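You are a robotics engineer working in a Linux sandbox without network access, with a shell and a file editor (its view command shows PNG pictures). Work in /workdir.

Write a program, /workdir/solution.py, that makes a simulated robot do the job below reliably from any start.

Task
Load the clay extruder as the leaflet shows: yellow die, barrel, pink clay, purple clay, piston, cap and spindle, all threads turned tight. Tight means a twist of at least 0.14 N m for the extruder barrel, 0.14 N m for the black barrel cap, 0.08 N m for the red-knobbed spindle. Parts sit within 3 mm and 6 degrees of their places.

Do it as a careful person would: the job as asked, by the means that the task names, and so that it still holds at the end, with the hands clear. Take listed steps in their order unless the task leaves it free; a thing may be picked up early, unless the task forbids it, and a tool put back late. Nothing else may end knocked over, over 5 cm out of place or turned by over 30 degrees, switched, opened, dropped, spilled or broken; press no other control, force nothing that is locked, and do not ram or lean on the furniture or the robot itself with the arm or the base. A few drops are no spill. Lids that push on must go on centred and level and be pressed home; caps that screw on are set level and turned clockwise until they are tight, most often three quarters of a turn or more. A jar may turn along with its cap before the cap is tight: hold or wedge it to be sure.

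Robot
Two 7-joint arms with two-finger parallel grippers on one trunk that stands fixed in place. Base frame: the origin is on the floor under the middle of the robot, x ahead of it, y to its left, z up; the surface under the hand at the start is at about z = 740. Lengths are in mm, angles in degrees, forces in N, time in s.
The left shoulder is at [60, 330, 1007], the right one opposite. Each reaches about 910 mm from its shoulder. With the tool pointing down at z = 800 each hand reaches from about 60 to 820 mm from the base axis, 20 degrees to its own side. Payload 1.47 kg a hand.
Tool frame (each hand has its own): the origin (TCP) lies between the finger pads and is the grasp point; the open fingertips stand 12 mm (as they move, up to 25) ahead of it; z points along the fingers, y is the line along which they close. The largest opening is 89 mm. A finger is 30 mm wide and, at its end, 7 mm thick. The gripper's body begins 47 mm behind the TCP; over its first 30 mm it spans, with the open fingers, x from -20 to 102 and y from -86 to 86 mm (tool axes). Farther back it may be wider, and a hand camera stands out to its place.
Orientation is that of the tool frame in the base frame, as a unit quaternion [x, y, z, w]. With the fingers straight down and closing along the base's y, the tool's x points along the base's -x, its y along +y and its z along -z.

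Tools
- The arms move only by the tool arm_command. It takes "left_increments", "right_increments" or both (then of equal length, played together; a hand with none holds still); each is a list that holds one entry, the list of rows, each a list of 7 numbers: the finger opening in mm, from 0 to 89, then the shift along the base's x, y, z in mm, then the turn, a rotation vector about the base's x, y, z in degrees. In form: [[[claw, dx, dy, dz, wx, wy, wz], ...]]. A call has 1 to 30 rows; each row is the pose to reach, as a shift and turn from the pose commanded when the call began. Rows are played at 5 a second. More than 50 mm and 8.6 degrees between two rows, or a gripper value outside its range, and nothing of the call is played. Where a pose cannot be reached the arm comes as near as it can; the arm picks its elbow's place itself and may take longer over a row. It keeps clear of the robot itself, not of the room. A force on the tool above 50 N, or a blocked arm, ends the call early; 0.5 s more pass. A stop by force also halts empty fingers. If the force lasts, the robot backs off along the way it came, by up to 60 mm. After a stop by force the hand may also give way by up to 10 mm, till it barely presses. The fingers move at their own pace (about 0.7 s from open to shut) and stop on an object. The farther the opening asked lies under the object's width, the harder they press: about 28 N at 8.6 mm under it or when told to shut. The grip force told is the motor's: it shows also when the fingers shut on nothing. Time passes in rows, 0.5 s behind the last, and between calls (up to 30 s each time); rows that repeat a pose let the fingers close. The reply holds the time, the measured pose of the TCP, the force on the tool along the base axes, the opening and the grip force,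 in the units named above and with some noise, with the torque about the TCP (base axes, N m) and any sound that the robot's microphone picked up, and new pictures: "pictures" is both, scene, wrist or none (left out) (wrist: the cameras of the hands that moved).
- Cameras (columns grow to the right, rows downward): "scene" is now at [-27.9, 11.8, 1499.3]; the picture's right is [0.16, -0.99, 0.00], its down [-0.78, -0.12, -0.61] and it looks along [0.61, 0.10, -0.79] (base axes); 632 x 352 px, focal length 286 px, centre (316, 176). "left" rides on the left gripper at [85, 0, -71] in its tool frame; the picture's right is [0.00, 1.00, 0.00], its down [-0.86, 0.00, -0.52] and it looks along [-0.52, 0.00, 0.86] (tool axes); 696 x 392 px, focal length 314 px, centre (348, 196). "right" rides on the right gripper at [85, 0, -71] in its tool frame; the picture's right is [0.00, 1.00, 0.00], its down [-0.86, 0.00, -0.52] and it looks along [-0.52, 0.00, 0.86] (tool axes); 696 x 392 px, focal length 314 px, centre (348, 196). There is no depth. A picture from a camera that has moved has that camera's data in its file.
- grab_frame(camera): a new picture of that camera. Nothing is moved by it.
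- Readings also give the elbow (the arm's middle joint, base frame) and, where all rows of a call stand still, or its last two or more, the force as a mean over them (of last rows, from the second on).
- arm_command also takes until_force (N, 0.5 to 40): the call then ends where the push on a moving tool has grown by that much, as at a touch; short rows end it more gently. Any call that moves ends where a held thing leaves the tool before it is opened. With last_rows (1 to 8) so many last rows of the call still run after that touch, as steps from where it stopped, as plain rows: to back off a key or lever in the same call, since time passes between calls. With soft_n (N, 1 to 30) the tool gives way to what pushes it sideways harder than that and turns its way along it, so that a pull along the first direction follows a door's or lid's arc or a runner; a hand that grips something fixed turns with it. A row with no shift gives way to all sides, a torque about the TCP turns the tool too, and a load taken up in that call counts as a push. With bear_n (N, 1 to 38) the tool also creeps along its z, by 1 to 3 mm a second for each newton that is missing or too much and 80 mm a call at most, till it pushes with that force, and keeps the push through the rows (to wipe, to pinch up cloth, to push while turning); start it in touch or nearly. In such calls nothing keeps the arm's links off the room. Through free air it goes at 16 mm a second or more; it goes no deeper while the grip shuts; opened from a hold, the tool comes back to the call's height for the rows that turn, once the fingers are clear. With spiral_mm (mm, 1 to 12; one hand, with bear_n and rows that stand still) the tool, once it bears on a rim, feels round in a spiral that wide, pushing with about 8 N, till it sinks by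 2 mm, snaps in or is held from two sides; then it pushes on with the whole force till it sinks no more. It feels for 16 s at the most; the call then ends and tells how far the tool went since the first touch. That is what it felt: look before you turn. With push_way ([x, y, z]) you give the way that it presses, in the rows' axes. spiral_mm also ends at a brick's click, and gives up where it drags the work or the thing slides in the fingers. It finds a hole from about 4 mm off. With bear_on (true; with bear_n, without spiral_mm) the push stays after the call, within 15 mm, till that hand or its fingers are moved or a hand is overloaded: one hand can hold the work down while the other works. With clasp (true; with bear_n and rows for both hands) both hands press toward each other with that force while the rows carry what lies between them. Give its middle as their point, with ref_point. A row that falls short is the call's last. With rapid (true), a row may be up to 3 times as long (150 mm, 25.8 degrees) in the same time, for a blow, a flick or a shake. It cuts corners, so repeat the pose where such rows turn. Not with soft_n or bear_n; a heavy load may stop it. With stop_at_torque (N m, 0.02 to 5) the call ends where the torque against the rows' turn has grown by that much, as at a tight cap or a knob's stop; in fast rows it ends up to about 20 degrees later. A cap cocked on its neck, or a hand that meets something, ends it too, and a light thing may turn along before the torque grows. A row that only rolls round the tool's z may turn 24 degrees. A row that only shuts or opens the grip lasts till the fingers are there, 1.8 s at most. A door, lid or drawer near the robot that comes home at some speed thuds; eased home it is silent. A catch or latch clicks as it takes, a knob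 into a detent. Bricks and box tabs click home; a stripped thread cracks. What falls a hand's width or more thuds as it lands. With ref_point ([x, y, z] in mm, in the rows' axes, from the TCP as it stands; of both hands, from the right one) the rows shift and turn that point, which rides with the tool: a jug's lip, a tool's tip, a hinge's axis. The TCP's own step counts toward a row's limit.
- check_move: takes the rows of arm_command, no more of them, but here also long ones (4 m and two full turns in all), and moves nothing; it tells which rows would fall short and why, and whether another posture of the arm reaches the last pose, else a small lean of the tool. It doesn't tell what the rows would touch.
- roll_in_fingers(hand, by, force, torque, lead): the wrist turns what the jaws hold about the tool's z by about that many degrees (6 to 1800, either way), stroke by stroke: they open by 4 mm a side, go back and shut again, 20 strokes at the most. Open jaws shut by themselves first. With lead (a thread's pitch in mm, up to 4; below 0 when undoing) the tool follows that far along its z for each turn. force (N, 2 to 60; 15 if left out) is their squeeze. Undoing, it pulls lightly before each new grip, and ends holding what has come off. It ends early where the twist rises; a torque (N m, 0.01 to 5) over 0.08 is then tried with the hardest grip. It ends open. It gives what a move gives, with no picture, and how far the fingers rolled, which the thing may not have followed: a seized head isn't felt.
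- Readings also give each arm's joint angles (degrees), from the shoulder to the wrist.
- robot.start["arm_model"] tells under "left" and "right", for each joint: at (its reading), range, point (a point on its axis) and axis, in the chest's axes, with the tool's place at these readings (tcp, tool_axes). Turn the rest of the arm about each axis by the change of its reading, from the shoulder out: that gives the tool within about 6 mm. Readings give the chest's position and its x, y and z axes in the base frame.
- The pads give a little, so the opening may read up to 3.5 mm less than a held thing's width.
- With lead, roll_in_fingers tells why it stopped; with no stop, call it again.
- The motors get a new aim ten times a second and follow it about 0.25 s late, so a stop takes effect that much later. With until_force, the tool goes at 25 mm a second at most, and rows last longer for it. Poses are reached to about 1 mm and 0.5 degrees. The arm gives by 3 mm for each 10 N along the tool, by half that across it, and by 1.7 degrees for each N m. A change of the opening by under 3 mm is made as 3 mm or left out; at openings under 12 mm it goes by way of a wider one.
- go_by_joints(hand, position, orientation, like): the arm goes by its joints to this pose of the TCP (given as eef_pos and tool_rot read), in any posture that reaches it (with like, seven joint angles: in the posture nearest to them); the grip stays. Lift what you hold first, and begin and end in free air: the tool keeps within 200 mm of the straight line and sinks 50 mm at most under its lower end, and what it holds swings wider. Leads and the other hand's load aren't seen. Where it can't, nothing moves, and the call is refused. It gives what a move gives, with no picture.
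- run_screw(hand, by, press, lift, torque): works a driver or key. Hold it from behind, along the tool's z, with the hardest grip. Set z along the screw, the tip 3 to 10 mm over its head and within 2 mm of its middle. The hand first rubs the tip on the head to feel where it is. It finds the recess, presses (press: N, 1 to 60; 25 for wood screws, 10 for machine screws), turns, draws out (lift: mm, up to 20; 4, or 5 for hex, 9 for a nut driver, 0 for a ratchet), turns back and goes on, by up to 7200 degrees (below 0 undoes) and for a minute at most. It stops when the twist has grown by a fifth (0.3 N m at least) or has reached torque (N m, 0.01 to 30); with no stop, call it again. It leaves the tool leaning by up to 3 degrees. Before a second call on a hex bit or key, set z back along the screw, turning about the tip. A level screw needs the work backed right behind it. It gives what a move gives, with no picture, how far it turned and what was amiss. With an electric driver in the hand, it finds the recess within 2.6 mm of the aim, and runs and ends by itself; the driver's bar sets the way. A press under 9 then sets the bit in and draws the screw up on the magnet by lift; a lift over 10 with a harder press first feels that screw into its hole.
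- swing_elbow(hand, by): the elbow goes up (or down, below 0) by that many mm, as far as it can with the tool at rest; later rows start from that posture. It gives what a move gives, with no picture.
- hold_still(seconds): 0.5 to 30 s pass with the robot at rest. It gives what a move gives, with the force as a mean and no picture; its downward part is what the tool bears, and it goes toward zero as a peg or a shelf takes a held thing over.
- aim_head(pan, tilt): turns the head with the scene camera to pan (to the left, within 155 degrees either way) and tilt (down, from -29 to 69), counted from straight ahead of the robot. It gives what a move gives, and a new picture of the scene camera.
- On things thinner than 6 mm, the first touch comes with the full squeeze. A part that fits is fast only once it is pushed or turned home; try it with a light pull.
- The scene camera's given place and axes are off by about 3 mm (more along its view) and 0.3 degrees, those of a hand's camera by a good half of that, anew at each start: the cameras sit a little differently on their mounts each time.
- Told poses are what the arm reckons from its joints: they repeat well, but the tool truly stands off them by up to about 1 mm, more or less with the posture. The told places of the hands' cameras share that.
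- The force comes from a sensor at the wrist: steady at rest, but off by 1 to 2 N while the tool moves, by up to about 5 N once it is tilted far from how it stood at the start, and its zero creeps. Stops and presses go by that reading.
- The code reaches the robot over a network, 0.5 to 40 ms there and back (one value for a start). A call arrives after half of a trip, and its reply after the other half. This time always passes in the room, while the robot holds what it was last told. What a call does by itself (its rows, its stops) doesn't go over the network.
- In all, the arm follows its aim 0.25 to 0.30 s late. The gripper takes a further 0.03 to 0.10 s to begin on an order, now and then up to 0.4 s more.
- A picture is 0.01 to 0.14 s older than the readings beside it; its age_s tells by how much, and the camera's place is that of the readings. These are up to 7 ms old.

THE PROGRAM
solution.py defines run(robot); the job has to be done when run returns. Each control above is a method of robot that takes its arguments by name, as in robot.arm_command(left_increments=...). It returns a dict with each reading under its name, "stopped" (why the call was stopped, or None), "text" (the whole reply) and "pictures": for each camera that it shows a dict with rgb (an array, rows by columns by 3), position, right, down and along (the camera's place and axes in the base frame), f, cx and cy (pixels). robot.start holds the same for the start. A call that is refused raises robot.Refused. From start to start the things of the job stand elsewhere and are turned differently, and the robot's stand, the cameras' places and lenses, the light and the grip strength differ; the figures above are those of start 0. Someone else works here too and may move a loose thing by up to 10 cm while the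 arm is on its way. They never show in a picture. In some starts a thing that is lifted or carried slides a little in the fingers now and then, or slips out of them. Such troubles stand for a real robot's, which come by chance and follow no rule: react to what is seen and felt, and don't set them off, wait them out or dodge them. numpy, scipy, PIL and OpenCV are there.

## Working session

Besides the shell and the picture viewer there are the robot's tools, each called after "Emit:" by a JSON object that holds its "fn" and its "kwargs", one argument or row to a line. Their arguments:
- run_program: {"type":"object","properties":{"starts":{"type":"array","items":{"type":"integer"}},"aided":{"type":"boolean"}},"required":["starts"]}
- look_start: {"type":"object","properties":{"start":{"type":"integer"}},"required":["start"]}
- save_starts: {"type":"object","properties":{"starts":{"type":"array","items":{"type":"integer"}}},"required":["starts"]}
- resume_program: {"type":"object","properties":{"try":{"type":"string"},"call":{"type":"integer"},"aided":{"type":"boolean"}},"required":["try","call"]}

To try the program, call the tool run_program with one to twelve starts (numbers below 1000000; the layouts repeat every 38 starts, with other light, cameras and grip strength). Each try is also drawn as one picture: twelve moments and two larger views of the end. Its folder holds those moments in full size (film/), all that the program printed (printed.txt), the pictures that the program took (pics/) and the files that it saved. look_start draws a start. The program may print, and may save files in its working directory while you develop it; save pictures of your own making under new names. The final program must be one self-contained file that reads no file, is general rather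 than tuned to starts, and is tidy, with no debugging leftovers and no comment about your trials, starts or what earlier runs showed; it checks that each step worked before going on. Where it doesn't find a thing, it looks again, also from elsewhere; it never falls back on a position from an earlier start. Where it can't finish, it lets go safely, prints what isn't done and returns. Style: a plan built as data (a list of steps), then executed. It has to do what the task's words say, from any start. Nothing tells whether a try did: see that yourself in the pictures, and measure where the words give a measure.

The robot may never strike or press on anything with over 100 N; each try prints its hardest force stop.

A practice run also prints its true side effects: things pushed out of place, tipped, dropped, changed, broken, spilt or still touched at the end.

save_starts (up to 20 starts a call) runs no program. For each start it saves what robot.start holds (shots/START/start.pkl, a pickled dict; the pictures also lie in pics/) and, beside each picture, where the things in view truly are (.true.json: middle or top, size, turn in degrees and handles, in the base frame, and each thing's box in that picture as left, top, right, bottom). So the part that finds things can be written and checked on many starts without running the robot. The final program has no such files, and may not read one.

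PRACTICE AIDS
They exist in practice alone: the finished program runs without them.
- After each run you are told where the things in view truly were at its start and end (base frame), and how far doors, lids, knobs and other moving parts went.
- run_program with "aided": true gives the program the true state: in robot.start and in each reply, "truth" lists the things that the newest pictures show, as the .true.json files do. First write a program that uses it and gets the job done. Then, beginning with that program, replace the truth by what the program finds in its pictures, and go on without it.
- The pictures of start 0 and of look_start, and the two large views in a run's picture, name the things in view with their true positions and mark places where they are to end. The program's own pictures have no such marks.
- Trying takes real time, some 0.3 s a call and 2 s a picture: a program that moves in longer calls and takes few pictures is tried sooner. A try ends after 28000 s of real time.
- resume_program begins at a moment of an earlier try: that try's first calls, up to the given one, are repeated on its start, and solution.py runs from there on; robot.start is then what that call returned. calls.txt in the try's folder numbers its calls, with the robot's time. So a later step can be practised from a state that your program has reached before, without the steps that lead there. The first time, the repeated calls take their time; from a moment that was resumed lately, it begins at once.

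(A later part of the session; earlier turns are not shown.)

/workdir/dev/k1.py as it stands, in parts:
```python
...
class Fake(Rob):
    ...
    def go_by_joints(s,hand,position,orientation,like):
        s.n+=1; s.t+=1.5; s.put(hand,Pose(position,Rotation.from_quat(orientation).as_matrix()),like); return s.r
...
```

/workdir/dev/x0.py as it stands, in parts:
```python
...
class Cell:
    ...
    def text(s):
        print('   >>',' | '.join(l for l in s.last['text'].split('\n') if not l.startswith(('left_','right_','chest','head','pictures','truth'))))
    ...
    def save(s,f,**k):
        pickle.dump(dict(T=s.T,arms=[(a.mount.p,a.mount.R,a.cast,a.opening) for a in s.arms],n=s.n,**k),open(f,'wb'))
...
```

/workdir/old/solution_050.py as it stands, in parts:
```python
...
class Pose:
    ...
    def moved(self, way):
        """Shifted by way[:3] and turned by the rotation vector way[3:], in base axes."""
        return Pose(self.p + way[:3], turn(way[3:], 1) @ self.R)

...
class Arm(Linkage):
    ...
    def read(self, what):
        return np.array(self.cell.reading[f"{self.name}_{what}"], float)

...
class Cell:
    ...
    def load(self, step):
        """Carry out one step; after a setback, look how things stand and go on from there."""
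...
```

Emit:
{"fn": "run_program", "kwargs": {
  "starts": [1049,1050,1054,1055,1056,1059,1062,1064,1068,1069,1070,1073],
  "aided": false
}}

```text
start 1049: the program ran to its end; ended at 1372 s after 549 calls; force stops 0; side effects: none; picture: runs/051_start1049/film.png
truly, at the start (base frame, mm): yellow hair die middle [739.0, 196.0, 754.0], turned -166.0 degrees; pink clay slug middle [485.0, 188.0, 760.0], turned 127.0 degrees; purple clay slug middle [453.0, -75.0, 760.0], turned -47.0 degrees; brass piston middle [460.0, 77.0, 757.0], turned -86.0 degrees; extruder barrel middle [686.0, 21.0, 768.0], turned -114.0 degrees; black barrel cap middle [459.0, 250.0, 758.0], turned -169.0 degrees; red-knobbed spindle middle [717.0, -276.0, 760.0], turned -77.0 degrees; extruder stand middle [581.0, 0.0, 783.0], turned -90.0 degrees; brown work board middle [595.0, 0.0, 759.0], turned -90.0 degrees; green rope die middle [640.0, 155.0, 754.0], turned -90.0 degrees
truly, at the end (base frame, mm): extruder barrel middle [575.0, 1.0, 847.0], turned 175.0 degrees; black barrel cap middle [575.0, 1.0, 888.0], turned -18.0 degrees; red-knobbed spindle middle [575.0, 1.0, 920.0], turned 50.0 degrees; clay doughnut middle [540.0, 580.0, 749.0], turned 90.0 degrees; charm tin middle [550.0, 670.0, 750.0], turned -100.0 degrees
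Loaded: yellow die.
Loaded: barrel.
Setback: the fingers did not close on the pink clay.
Loaded: pink clay.
Loaded: purple clay.
Loaded: piston.
Loaded: cap.
Loaded: spindle.

start 1050: the program ran to its end; ended at 1209 s after 474 calls; force stops 0; side effects: none; picture: runs/051_start1050/film.png
truly, at the start (base frame, mm): yellow hair die middle [751.0, 64.0, 751.0], turned 127.0 degrees; pink clay slug middle [470.0, 311.0, 760.0], turned 135.0 degrees; purple clay slug middle [485.0, 24.0, 760.0], turned 40.0 degrees; brass piston middle [417.0, -56.0, 748.0], turned 149.0 degrees; extruder barrel middle [705.0, -131.0, 768.0], turned 61.0 degrees; black barrel cap middle [532.0, 328.0, 758.0], turned 28.0 degrees; red-knobbed spindle middle [696.0, -213.0, 760.0], turned 133.0 degrees; extruder stand middle [581.0, 50.0, 783.0], turned -90.0 degrees; green rope die middle [640.0, 205.0, 754.0], turned -90.0 degrees; brown work board middle [595.0, 50.0, 759.0], turned -90.0 degrees; red ribbon die middle [695.0, 235.0, 754.0], turned -90.0 degrees
truly, at the end (base frame, mm): extruder barrel middle [575.0, 50.0, 847.0], turned -109.0 degrees; black barrel cap middle [575.0, 50.0, 888.0], turned -31.0 degrees; red-knobbed spindle middle [575.0, 50.0, 920.0], turned 85.0 degrees; clay doughnut middle [540.0, 630.0, 749.0], turned 90.0 degrees; green rope die middle [640.0, 205.0, 754.0], turned -90.0 degrees; charm tin middle [550.0, 720.0, 750.0], turned -100.0 degrees
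Loaded: yellow die.
Loaded: barrel.
Loaded: pink clay.
Loaded: purple clay.
Loaded: piston.
Loaded: cap.
Loaded: spindle.

start 1054: the program ran to its end; ended at 1284 s after 509 calls; force stops 0; side effects: none; picture: runs/051_start1054/film.png
truly, at the start (base frame, mm): yellow hair die middle [734.0, 237.0, 754.0], turned 0.0 degrees; pink clay slug middle [461.0, 147.0, 749.0], turned -87.0 degrees; purple clay slug middle [468.0, -66.0, 751.0], turned -39.0 degrees; brass piston middle [532.0, 98.0, 757.0], turned 167.0 degrees; extruder barrel middle [777.0, 61.0, 768.0], turned -19.0 degrees; black barrel cap middle [522.0, 313.0, 758.0], turned 130.0 degrees; red-knobbed spindle middle [627.0, -265.0, 751.0], turned 59.0 degrees; extruder stand middle [631.0, 100.0, 783.0], turned -90.0 degrees; brown work board middle [645.0, 100.0, 759.0], turned -90.0 degrees
truly, at the end (base frame, mm): extruder barrel middle [625.0, 100.0, 847.0], turned -180.0 degrees; black barrel cap middle [625.0, 100.0, 888.0], turned -129.0 degrees; red-knobbed spindle middle [625.0, 100.0, 920.0], turned 6.0 degrees; clay doughnut middle [590.0, 680.0, 749.0], turned 90.0 degrees; green rope die middle [690.0, 255.0, 754.0], turned -90.0 degrees
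Loaded: yellow die.
Loaded: barrel.
Loaded: pink clay.
Loaded: purple clay.
Loaded: piston.
Loaded: cap.
Loaded: spindle.

start 1055: the program ran to its end; ended at 1286 s after 494 calls; force stops 0; side effects: none; picture: runs/051_start1055/film.png
truly, at the start (base frame, mm): yellow hair die middle [741.0, 176.0, 754.0], turned -179.0 degrees; pink clay slug middle [470.0, 158.0, 760.0], turned 51.0 degrees; purple clay slug middle [449.0, -98.0, 760.0], turned 28.0 degrees; brass piston middle [453.0, -145.0, 757.0], turned -2.0 degrees; extruder barrel middle [648.0, -69.0, 768.0], turned -99.0 degrees; black barrel cap middle [541.0, 263.0, 758.0], turned -141.0 degrees; red-knobbed spindle middle [683.0, -237.0, 751.0], turned -60.0 degrees; extruder stand middle [581.0, 100.0, 783.0], turned -90.0 degrees; brown work board middle [595.0, 100.0, 759.0], turned -90.0 degrees; green rope die middle [640.0, 255.0, 754.0], turned -90.0 degrees; red ribbon die middle [695.0, 285.0, 754.0], turned -90.0 degrees
truly, at the end (base frame, mm): extruder barrel middle [575.0, 100.0, 847.0], turned -173.0 degrees; black barrel cap middle [575.0, 100.0, 888.0], turned -65.0 degrees; red-knobbed spindle middle [575.0, 100.0, 920.0], turned 6.0 degrees; green rope die middle [640.0, 255.0, 754.0], turned -90.0 degrees; clay doughnut middle [540.0, 680.0, 749.0], turned 90.0 degrees; red ribbon die middle [695.0, 285.0, 754.0], turned -90.0 degrees
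Loaded: yellow die.
Setback: the barrel is no longer where it was.
Loaded: barrel.
Loaded: pink clay.
Loaded: purple clay.
Loaded: piston.
Loaded: cap.
Loaded: spindle.

start 1056: the program ran to its end; ended at 1159 s after 462 calls; force stops 0; side effects: none; picture: runs/051_start1056/film.png
truly, at the start (base frame, mm): yellow hair die middle [595.0, 258.0, 754.0], turned 149.0 degrees; pink clay slug middle [419.0, 170.0, 749.0], turned 81.0 degrees; purple clay slug middle [497.0, 70.0, 760.0], turned 110.0 degrees; brass piston middle [419.0, 25.0, 748.0], turned -79.0 degrees; extruder barrel middle [687.0, 80.0, 768.0], turned 118.0 degrees; black barrel cap middle [552.0, 376.0, 758.0], turned -56.0 degrees; red-knobbed spindle middle [672.0, -237.0, 751.0], turned -40.0 degrees; extruder stand middle [581.0, 100.0, 783.0], turned -90.0 degrees; brown work board middle [595.0, 100.0, 759.0], turned -90.0 degrees; green rope die middle [640.0, 255.0, 754.0], turned -90.0 degrees; red ribbon die middle [695.0, 285.0, 754.0], turned -90.0 degrees
truly, at the end (base frame, mm): extruder barrel middle [575.0, 100.0, 847.0], turned 171.0 degrees; black barrel cap middle [575.0, 100.0, 888.0], turned 31.0 degrees; red-knobbed spindle middle [575.0, 100.0, 920.0], turned -1.0 degrees; green rope die middle [640.0, 255.0, 754.0], turned -90.0 degrees; clay doughnut middle [540.0, 680.0, 749.0], turned 90.0 degrees; red ribbon die middle [695.0, 285.0, 754.0], turned -90.0 degrees
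Loaded: yellow die.
Loaded: barrel.
Loaded: pink clay.
Loaded: purple clay.
Loaded: piston.
Loaded: cap.
Loaded: spindle.

start 1059: the program ran to its end; ended at 1262 s after 501 calls; force stops 0; side effects: none; picture: runs/051_start1059/film.png
truly, at the start (base frame, mm): yellow hair die middle [739.0, 50.0, 754.0], turned 2.0 degrees; pink clay slug middle [495.0, -138.0, 760.0], turned -168.0 degrees; purple clay slug middle [432.0, 70.0, 749.0], turned 90.0 degrees; brass piston middle [418.0, -46.0, 748.0], turned 127.0 degrees; extruder barrel middle [618.0, -62.0, 768.0], turned -114.0 degrees; black barrel cap middle [440.0, 187.0, 757.0], turned 99.0 degrees; red-knobbed spindle middle [605.0, -281.0, 751.0], turned -39.0 degrees; extruder stand middle [581.0, 50.0, 783.0], turned -90.0 degrees; green rope die middle [640.0, 205.0, 754.0], turned -90.0 degrees; brown work board middle [595.0, 50.0, 759.0], turned -90.0 degrees; red ribbon die middle [695.0, 235.0, 754.0], turned -90.0 degrees
truly, at the end (base frame, mm): extruder barrel middle [575.0, 50.0, 847.0], turned -169.0 degrees; black barrel cap middle [575.0, 50.0, 888.0], turned -125.0 degrees; red-knobbed spindle middle [575.0, 50.0, 920.0], turned 76.0 degrees; clay doughnut middle [540.0, 630.0, 749.0], turned 90.0 degrees; green rope die middle [640.0, 205.0, 754.0], turned -90.0 degrees; charm tin middle [550.0, 720.0, 750.0], turned -100.0 degrees
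Loaded: yellow die.
Loaded: barrel.
Loaded: pink clay.
Setback: the purple clay is no longer where it was.
Loaded: purple clay.
Loaded: piston.
Loaded: cap.
Loaded: spindle.

start 1062: the program ran to its end; ended at 1384 s after 577 calls; force stops 0; side effects: none; picture: runs/051_start1062/film.png
truly, at the start (base frame, mm): yellow hair die middle [726.0, 119.0, 754.0], turned 160.0 degrees; pink clay slug middle [472.0, 337.0, 751.0], turned 164.0 degrees; purple clay slug middle [509.0, -122.0, 760.0], turned -114.0 degrees; brass piston middle [475.0, -76.0, 750.0], turned 88.0 degrees; extruder barrel middle [624.0, -74.0, 768.0], turned -130.0 degrees; black barrel cap middle [559.0, 388.0, 758.0], turned -15.0 degrees; red-knobbed spindle middle [746.0, -136.0, 760.0], turned -48.0 degrees; extruder stand middle [631.0, 150.0, 783.0], turned -90.0 degrees; brown work board middle [645.0, 150.0, 759.0], turned -90.0 degrees; green rope die middle [690.0, 305.0, 754.0], turned -90.0 degrees; red ribbon die middle [745.0, 335.0, 754.0], turned -90.0 degrees
truly, at the end (base frame, mm): extruder barrel middle [625.0, 149.0, 847.0], turned 129.0 degrees; black barrel cap middle [625.0, 149.0, 888.0], turned -53.0 degrees; red-knobbed spindle middle [625.0, 149.0, 920.0], turned 96.0 degrees
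Loaded: yellow die.
Loaded: barrel.
Setback: the fingers did not close on the pink clay.
Loaded: pink clay.
Loaded: purple clay.
Loaded: piston.
Loaded: cap.
Loaded: spindle.

start 1064: the program ran to its end; ended at 1234 s after 487 calls; force stops 0; side effects: none; picture: runs/051_start1064/film.png
truly, at the start (base frame, mm): yellow hair die middle [697.0, 182.0, 754.0], turned 118.0 degrees; pink clay slug middle [479.0, 169.0, 760.0], turned -135.0 degrees; purple clay slug middle [418.0, 139.0, 751.0], turned -155.0 degrees; brass piston middle [487.0, -95.0, 757.0], turned 167.0 degrees; extruder barrel middle [755.0, 133.0, 765.0], turned 45.0 degrees; black barrel cap middle [471.0, 106.0, 758.0], turned 99.0 degrees; red-knobbed spindle middle [742.0, -124.0, 755.0], turned 160.0 degrees; green rope die middle [640.0, 255.0, 754.0], turned -90.0 degrees; extruder stand middle [581.0, 100.0, 783.0], turned -90.0 degrees; brown work board middle [595.0, 100.0, 759.0], turned -90.0 degrees; red ribbon die middle [695.0, 285.0, 754.0], turned -90.0 degrees
truly, at the end (base frame, mm): extruder barrel middle [575.0, 101.0, 847.0], turned -4.0 degrees; black barrel cap middle [575.0, 101.0, 888.0], turned 73.0 degrees; red-knobbed spindle middle [575.0, 101.0, 920.0], turned 10.0 degrees; green rope die middle [640.0, 255.0, 754.0], turned -90.0 degrees; clay doughnut middle [540.0, 680.0, 749.0], turned 90.0 degrees; red ribbon die middle [695.0, 285.0, 754.0], turned -90.0 degrees
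Loaded: yellow die.
Loaded: barrel.
Loaded: pink clay.
Loaded: purple clay.
Loaded: piston.
Loaded: cap.
Loaded: spindle.

start 1068: the program ran to its end; ended at 1242 s after 485 calls; force stops 0; side effects: none; picture: runs/051_start1068/film.png
truly, at the start (base frame, mm): yellow hair die middle [593.0, 227.0, 754.0], turned 39.0 degrees; pink clay slug middle [473.0, 94.0, 760.0], turned 75.0 degrees; purple clay slug middle [530.0, -154.0, 760.0], turned 60.0 degrees; brass piston middle [423.0, 207.0, 750.0], turned 88.0 degrees; extruder barrel middle [722.0, 151.0, 768.0], turned 58.0 degrees; black barrel cap middle [462.0, 152.0, 758.0], turned -117.0 degrees; red-knobbed spindle middle [640.0, -209.0, 756.0], turned -59.0 degrees; extruder stand middle [581.0, 100.0, 783.0], turned -90.0 degrees; brown work board middle [595.0, 100.0, 759.0], turned -90.0 degrees; green rope die middle [640.0, 255.0, 754.0], turned -90.0 degrees; red ribbon die middle [695.0, 285.0, 754.0], turned -90.0 degrees
truly, at the end (base frame, mm): extruder barrel middle [575.0, 100.0, 847.0], turned 113.0 degrees; black barrel cap middle [575.0, 100.0, 888.0], turned -32.0 degrees; red-knobbed spindle middle [575.0, 100.0, 920.0], turned 54.0 degrees; green rope die middle [640.0, 255.0, 754.0], turned -90.0 degrees; clay doughnut middle [540.0, 680.0, 749.0], turned 90.0 degrees; red ribbon die middle [695.0, 285.0, 754.0], turned -90.0 degrees
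Loaded: yellow die.
Loaded: barrel.
Loaded: pink clay.
Loaded: purple clay.
Loaded: piston.
Loaded: cap.
Loaded: spindle.

start 1069: the program ran to its end; ended at 1277 s after 495 calls; force stops 0; side effects: none; picture: runs/051_start1069/film.png
truly, at the start (base frame, mm): yellow hair die middle [751.0, 111.0, 751.0], turned 44.0 degrees; pink clay slug middle [479.0, -189.0, 760.0], turned 126.0 degrees; purple clay slug middle [450.0, -132.0, 760.0], turned 29.0 degrees; brass piston middle [458.0, -42.0, 757.0], turned 4.0 degrees; extruder barrel middle [727.0, -279.0, 768.0], turned -37.0 degrees; black barrel cap middle [469.0, 10.0, 758.0], turned 21.0 degrees; red-knobbed spindle middle [580.0, -294.0, 760.0], turned 62.0 degrees; extruder stand middle [581.0, -50.0, 783.0], turned -90.0 degrees; green rope die middle [640.0, 105.0, 754.0], turned -90.0 degrees; brown work board middle [595.0, -50.0, 759.0], turned -90.0 degrees
truly, at the end (base frame, mm): extruder barrel middle [575.0, -50.0, 847.0], turned 173.0 degrees; black barrel cap middle [575.0, -50.0, 888.0], turned -75.0 degrees; red-knobbed spindle middle [575.0, -50.0, 920.0], turned 87.0 degrees; clay doughnut middle [540.0, 530.0, 749.0], turned 90.0 degrees; charm tin middle [550.0, 620.0, 750.0], turned -100.0 degrees
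Loaded: yellow die.
Loaded: barrel.
Loaded: pink clay.
Loaded: purple clay.
Loaded: piston.
Loaded: cap.
Loaded: spindle.

start 1070: the program ran to its end; ended at 1326 s after 521 calls; force stops 0; side effects: none; picture: runs/051_start1070/film.png
truly, at the start (base frame, mm): yellow hair die middle [726.0, 112.0, 754.0], turned -174.0 degrees; pink clay slug middle [499.0, -78.0, 760.0], turned -83.0 degrees; purple clay slug middle [488.0, 93.0, 760.0], turned -124.0 degrees; brass piston middle [429.0, -112.0, 750.0], turned -90.0 degrees; extruder barrel middle [720.0, -147.0, 768.0], turned 93.0 degrees; black barrel cap middle [446.0, 144.0, 758.0], turned -57.0 degrees; red-knobbed spindle middle [653.0, -294.0, 751.0], turned 10.0 degrees; extruder stand middle [581.0, 50.0, 783.0], turned -90.0 degrees; green rope die middle [640.0, 205.0, 754.0], turned -90.0 degrees; brown work board middle [595.0, 50.0, 759.0], turned -90.0 degrees; red ribbon die middle [695.0, 235.0, 754.0], turned -90.0 degrees
truly, at the end (base frame, mm): extruder barrel middle [575.0, 50.0, 847.0], turned -175.0 degrees; black barrel cap middle [575.0, 50.0, 888.0], turned 2.0 degrees; red-knobbed spindle middle [575.0, 50.0, 920.0], turned -36.0 degrees; clay doughnut middle [540.0, 630.0, 749.0], turned 90.0 degrees; green rope die middle [640.0, 205.0, 754.0], turned -90.0 degrees; charm tin middle [550.0, 720.0, 750.0], turned -100.0 degrees
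Loaded: yellow die.
Loaded: barrel.
Loaded: pink clay.
Loaded: purple clay.
Loaded: piston.
Loaded: cap.
Loaded: spindle.

start 1073: the program ran to its end; ended at 1243 s after 484 calls; force stops 0; side effects: none; picture: runs/051_start1073/film.png
truly, at the start (base frame, mm): yellow hair die middle [751.0, 130.0, 752.0], turned -87.0 degrees; pink clay slug middle [462.0, 35.0, 760.0], turned 83.0 degrees; purple clay slug middle [420.0, -129.0, 751.0], turned 51.0 degrees; brass piston middle [424.0, -175.0, 748.0], turned 165.0 degrees; extruder barrel middle [711.0, -94.0, 768.0], turned -92.0 degrees; black barrel cap middle [454.0, 88.0, 758.0], turned 40.0 degrees; red-knobbed spindle middle [609.0, -379.0, 751.0], turned -49.0 degrees; extruder stand middle [581.0, -50.0, 783.0], turned -90.0 degrees; green rope die middle [640.0, 105.0, 754.0], turned -90.0 degrees; brown work board middle [595.0, -50.0, 759.0], turned -90.0 degrees; red ribbon die middle [695.0, 135.0, 754.0], turned -90.0 degrees
truly, at the end (base frame, mm): extruder barrel middle [575.0, -50.0, 847.0], turned -179.0 degrees; black barrel cap middle [575.0, -50.0, 888.0], turned -94.0 degrees; red-knobbed spindle middle [575.0, -50.0, 920.0], turned -8.0 degrees; clay doughnut middle [540.0, 530.0, 749.0], turned 90.0 degrees; charm tin middle [550.0, 620.0, 750.0], turned -100.0 degrees
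Loaded: yellow die.
Loaded: barrel.
Loaded: pink clay.
Loaded: purple clay.
Loaded: piston.
Loaded: cap.
Loaded: spindle.
```

```bash
cd /workdir
python - <<'E'
import json,glob,numpy as np
from PIL import Image,ImageDraw
rows=[]
for run,P in (('051_start1049',(485,188,760)),('051_start1062',(472,337,751))):
    fs=[f for f in sorted(glob.glob(f'/workdir/runs/{run}/pics/*.png')) if 'scene' not in f]; ims=[]
    for f in fs[18:48]:
        j=json.load(open(f[:-4]+'.json')); d=np.array(P)-np.array(j['position']); z=d@j['along']
        if z<20 or np.linalg.norm(d)>300 or j['along'][2]>-.6: continue
        u=j['cx']+j['f']*(d@j['right'])/z; v=j['cy']+j['f']*(d@j['down'])/z; h=115*j['f']/z
        if not(0<u<696 and 0<v<392): continue
        im=Image.open(f).convert('RGB').crop((u-h,v-h,u+h,v+h)).resize((260,260),Image.BICUBIC)
        D=ImageDraw.Draw(im); D.text((2,2),run[-4:]+' '+f.split('/')[-1][:-4],fill=(255,255,0)); D.ellipse([128,128,132,132],fill=(0,255,0)); ims.append(im)
    rows.append(ims[:7])
M=Image.new('RGB',(260*max(map(len,rows)),260*len(rows)))
for r,ims in enumerate(rows):
    for k,i in enumerate(ims): M.paste(i,(k*260,r*260))
M.save('/workdir/v/a.png')
E
tail -2 runs/051_start1062/calls.txt; cat > solution.py <<'E'
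def run(robot):
    robot.go_by_joints(hand="right", position=[600, 20, 1000], orientation=[0.7071, 0.7071, 0, 0])
    robot.grab_frame(camera="right")
    robot.go_by_joints(hand="right", position=[640, 40, 990], orientation=[0.7071, 0.7071, 0, 0])
    robot.grab_frame(camera="right")
E
```

```text
576 1382.3 s go_by_joints
577 1384.4 s go_by_joints
```

Emit:
{"fn": "resume_program", "kwargs": {
  "try": "051_start1062",
  "call": 577
}}

```text
start 1062: the program crashed; ended at 1387 s after 3 calls; force stops 0; side effects: none; picture: runs/052_start1062/film.png
truly, at the start (base frame, mm): yellow hair die middle [726.0, 119.0, 754.0], turned 160.0 degrees; pink clay slug middle [472.0, 337.0, 751.0], turned 164.0 degrees; purple clay slug middle [509.0, -122.0, 760.0], turned -114.0 degrees; brass piston middle [475.0, -76.0, 750.0], turned 88.0 degrees; extruder barrel middle [624.0, -74.0, 768.0], turned -130.0 degrees; black barrel cap middle [559.0, 388.0, 758.0], turned -15.0 degrees; red-knobbed spindle middle [746.0, -136.0, 760.0], turned -48.0 degrees; extruder stand middle [631.0, 150.0, 783.0], turned -90.0 degrees; brown work board middle [645.0, 150.0, 759.0], turned -90.0 degrees; green rope die middle [690.0, 305.0, 754.0], turned -90.0 degrees; red ribbon die middle [745.0, 335.0, 754.0], turned -90.0 degrees
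truly, at the end (base frame, mm): yellow hair die middle [625.0, 150.0, 819.0], turned 131.0 degrees; pink clay slug middle [624.0, 149.0, 836.0], turned -162.0 degrees; purple clay slug middle [624.0, 149.0, 858.0], turned 120.0 degrees; brass piston middle [625.0, 149.0, 877.0], turned 141.0 degrees; extruder barrel middle [625.0, 149.0, 847.0], turned 129.0 degrees; black barrel cap middle [625.0, 149.0, 888.0], turned -53.0 degrees; red-knobbed spindle middle [625.0, 149.0, 920.0], turned 96.0 degrees; extruder stand middle [631.0, 149.0, 783.0], turned -90.0 degrees; brown work board middle [645.0, 150.0, 759.0], turned -90.0 degrees; green rope die middle [690.0, 305.0, 754.0], turned -90.0 degrees; extruder leaflet middle [940.0, 171.0, 873.0], turned -89.0 degrees; red ribbon die middle [745.0, 335.0, 754.0], turned -90.0 degrees
Traceback (most recent call last):
  File "solution.py", line 4, in run
    robot.go_by_joints(hand="right", position=[640, 40, 990], orientation=[0.7071, 0.7071, 0, 0])
    ~~~~~~~~~~~~~~~~~~^^^^^^^^^^^^^^^^^^^^^^^^^^^^^^^^^^^^^^^^^^^^^^^^^^^^^^^^^^^^^^^^^^^^^^^^^^^
Refused: it found no way there; nothing moved
```

```bash
cd /workdir; cp old/solution_050.py solution.py; cmp solution.py old/solution_050.py && echo restored
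```

```text
restored
```

View /workdir/v/a.png

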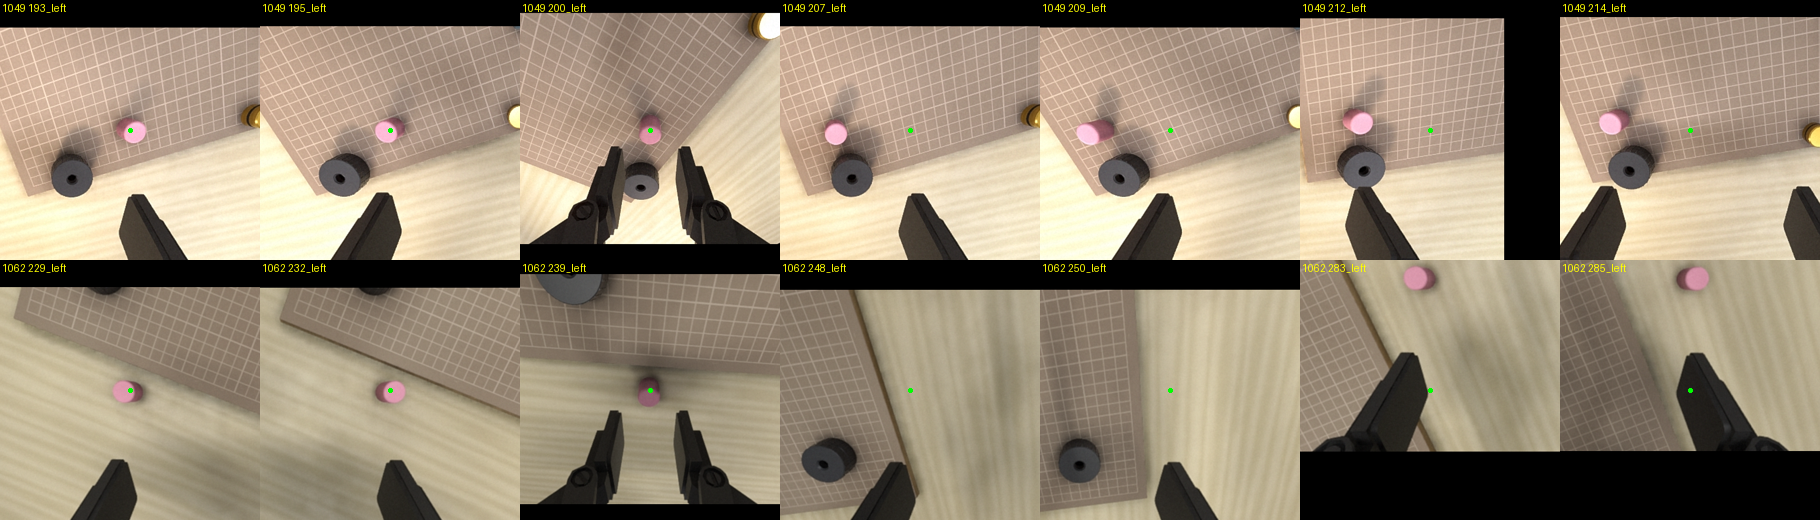

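```bash
cd /workdir && cmp solution.py old/solution_050.py && echo "identical to tested version" && python3 -c "import ast;ast.parse(open('solution.py').read());print('parses')" && wc -l solution.py && grep -nE "truth|open\(|pickle|imwrite|imread|\.save\(|np\.load" solution.py; grep -nE "^(import|from) " solution.py
```

```text
identical to tested version
parses
1590 solution.py
9:import copy
10:import functools
11:import itertools
12:from typing import NamedTuple
14:import cv2
15:import numpy as np
16:from scipy import ndimage
17:from scipy.optimize import least_squares, linear_sum_assignment
18:from scipy.spatial.transform import Rotation
```

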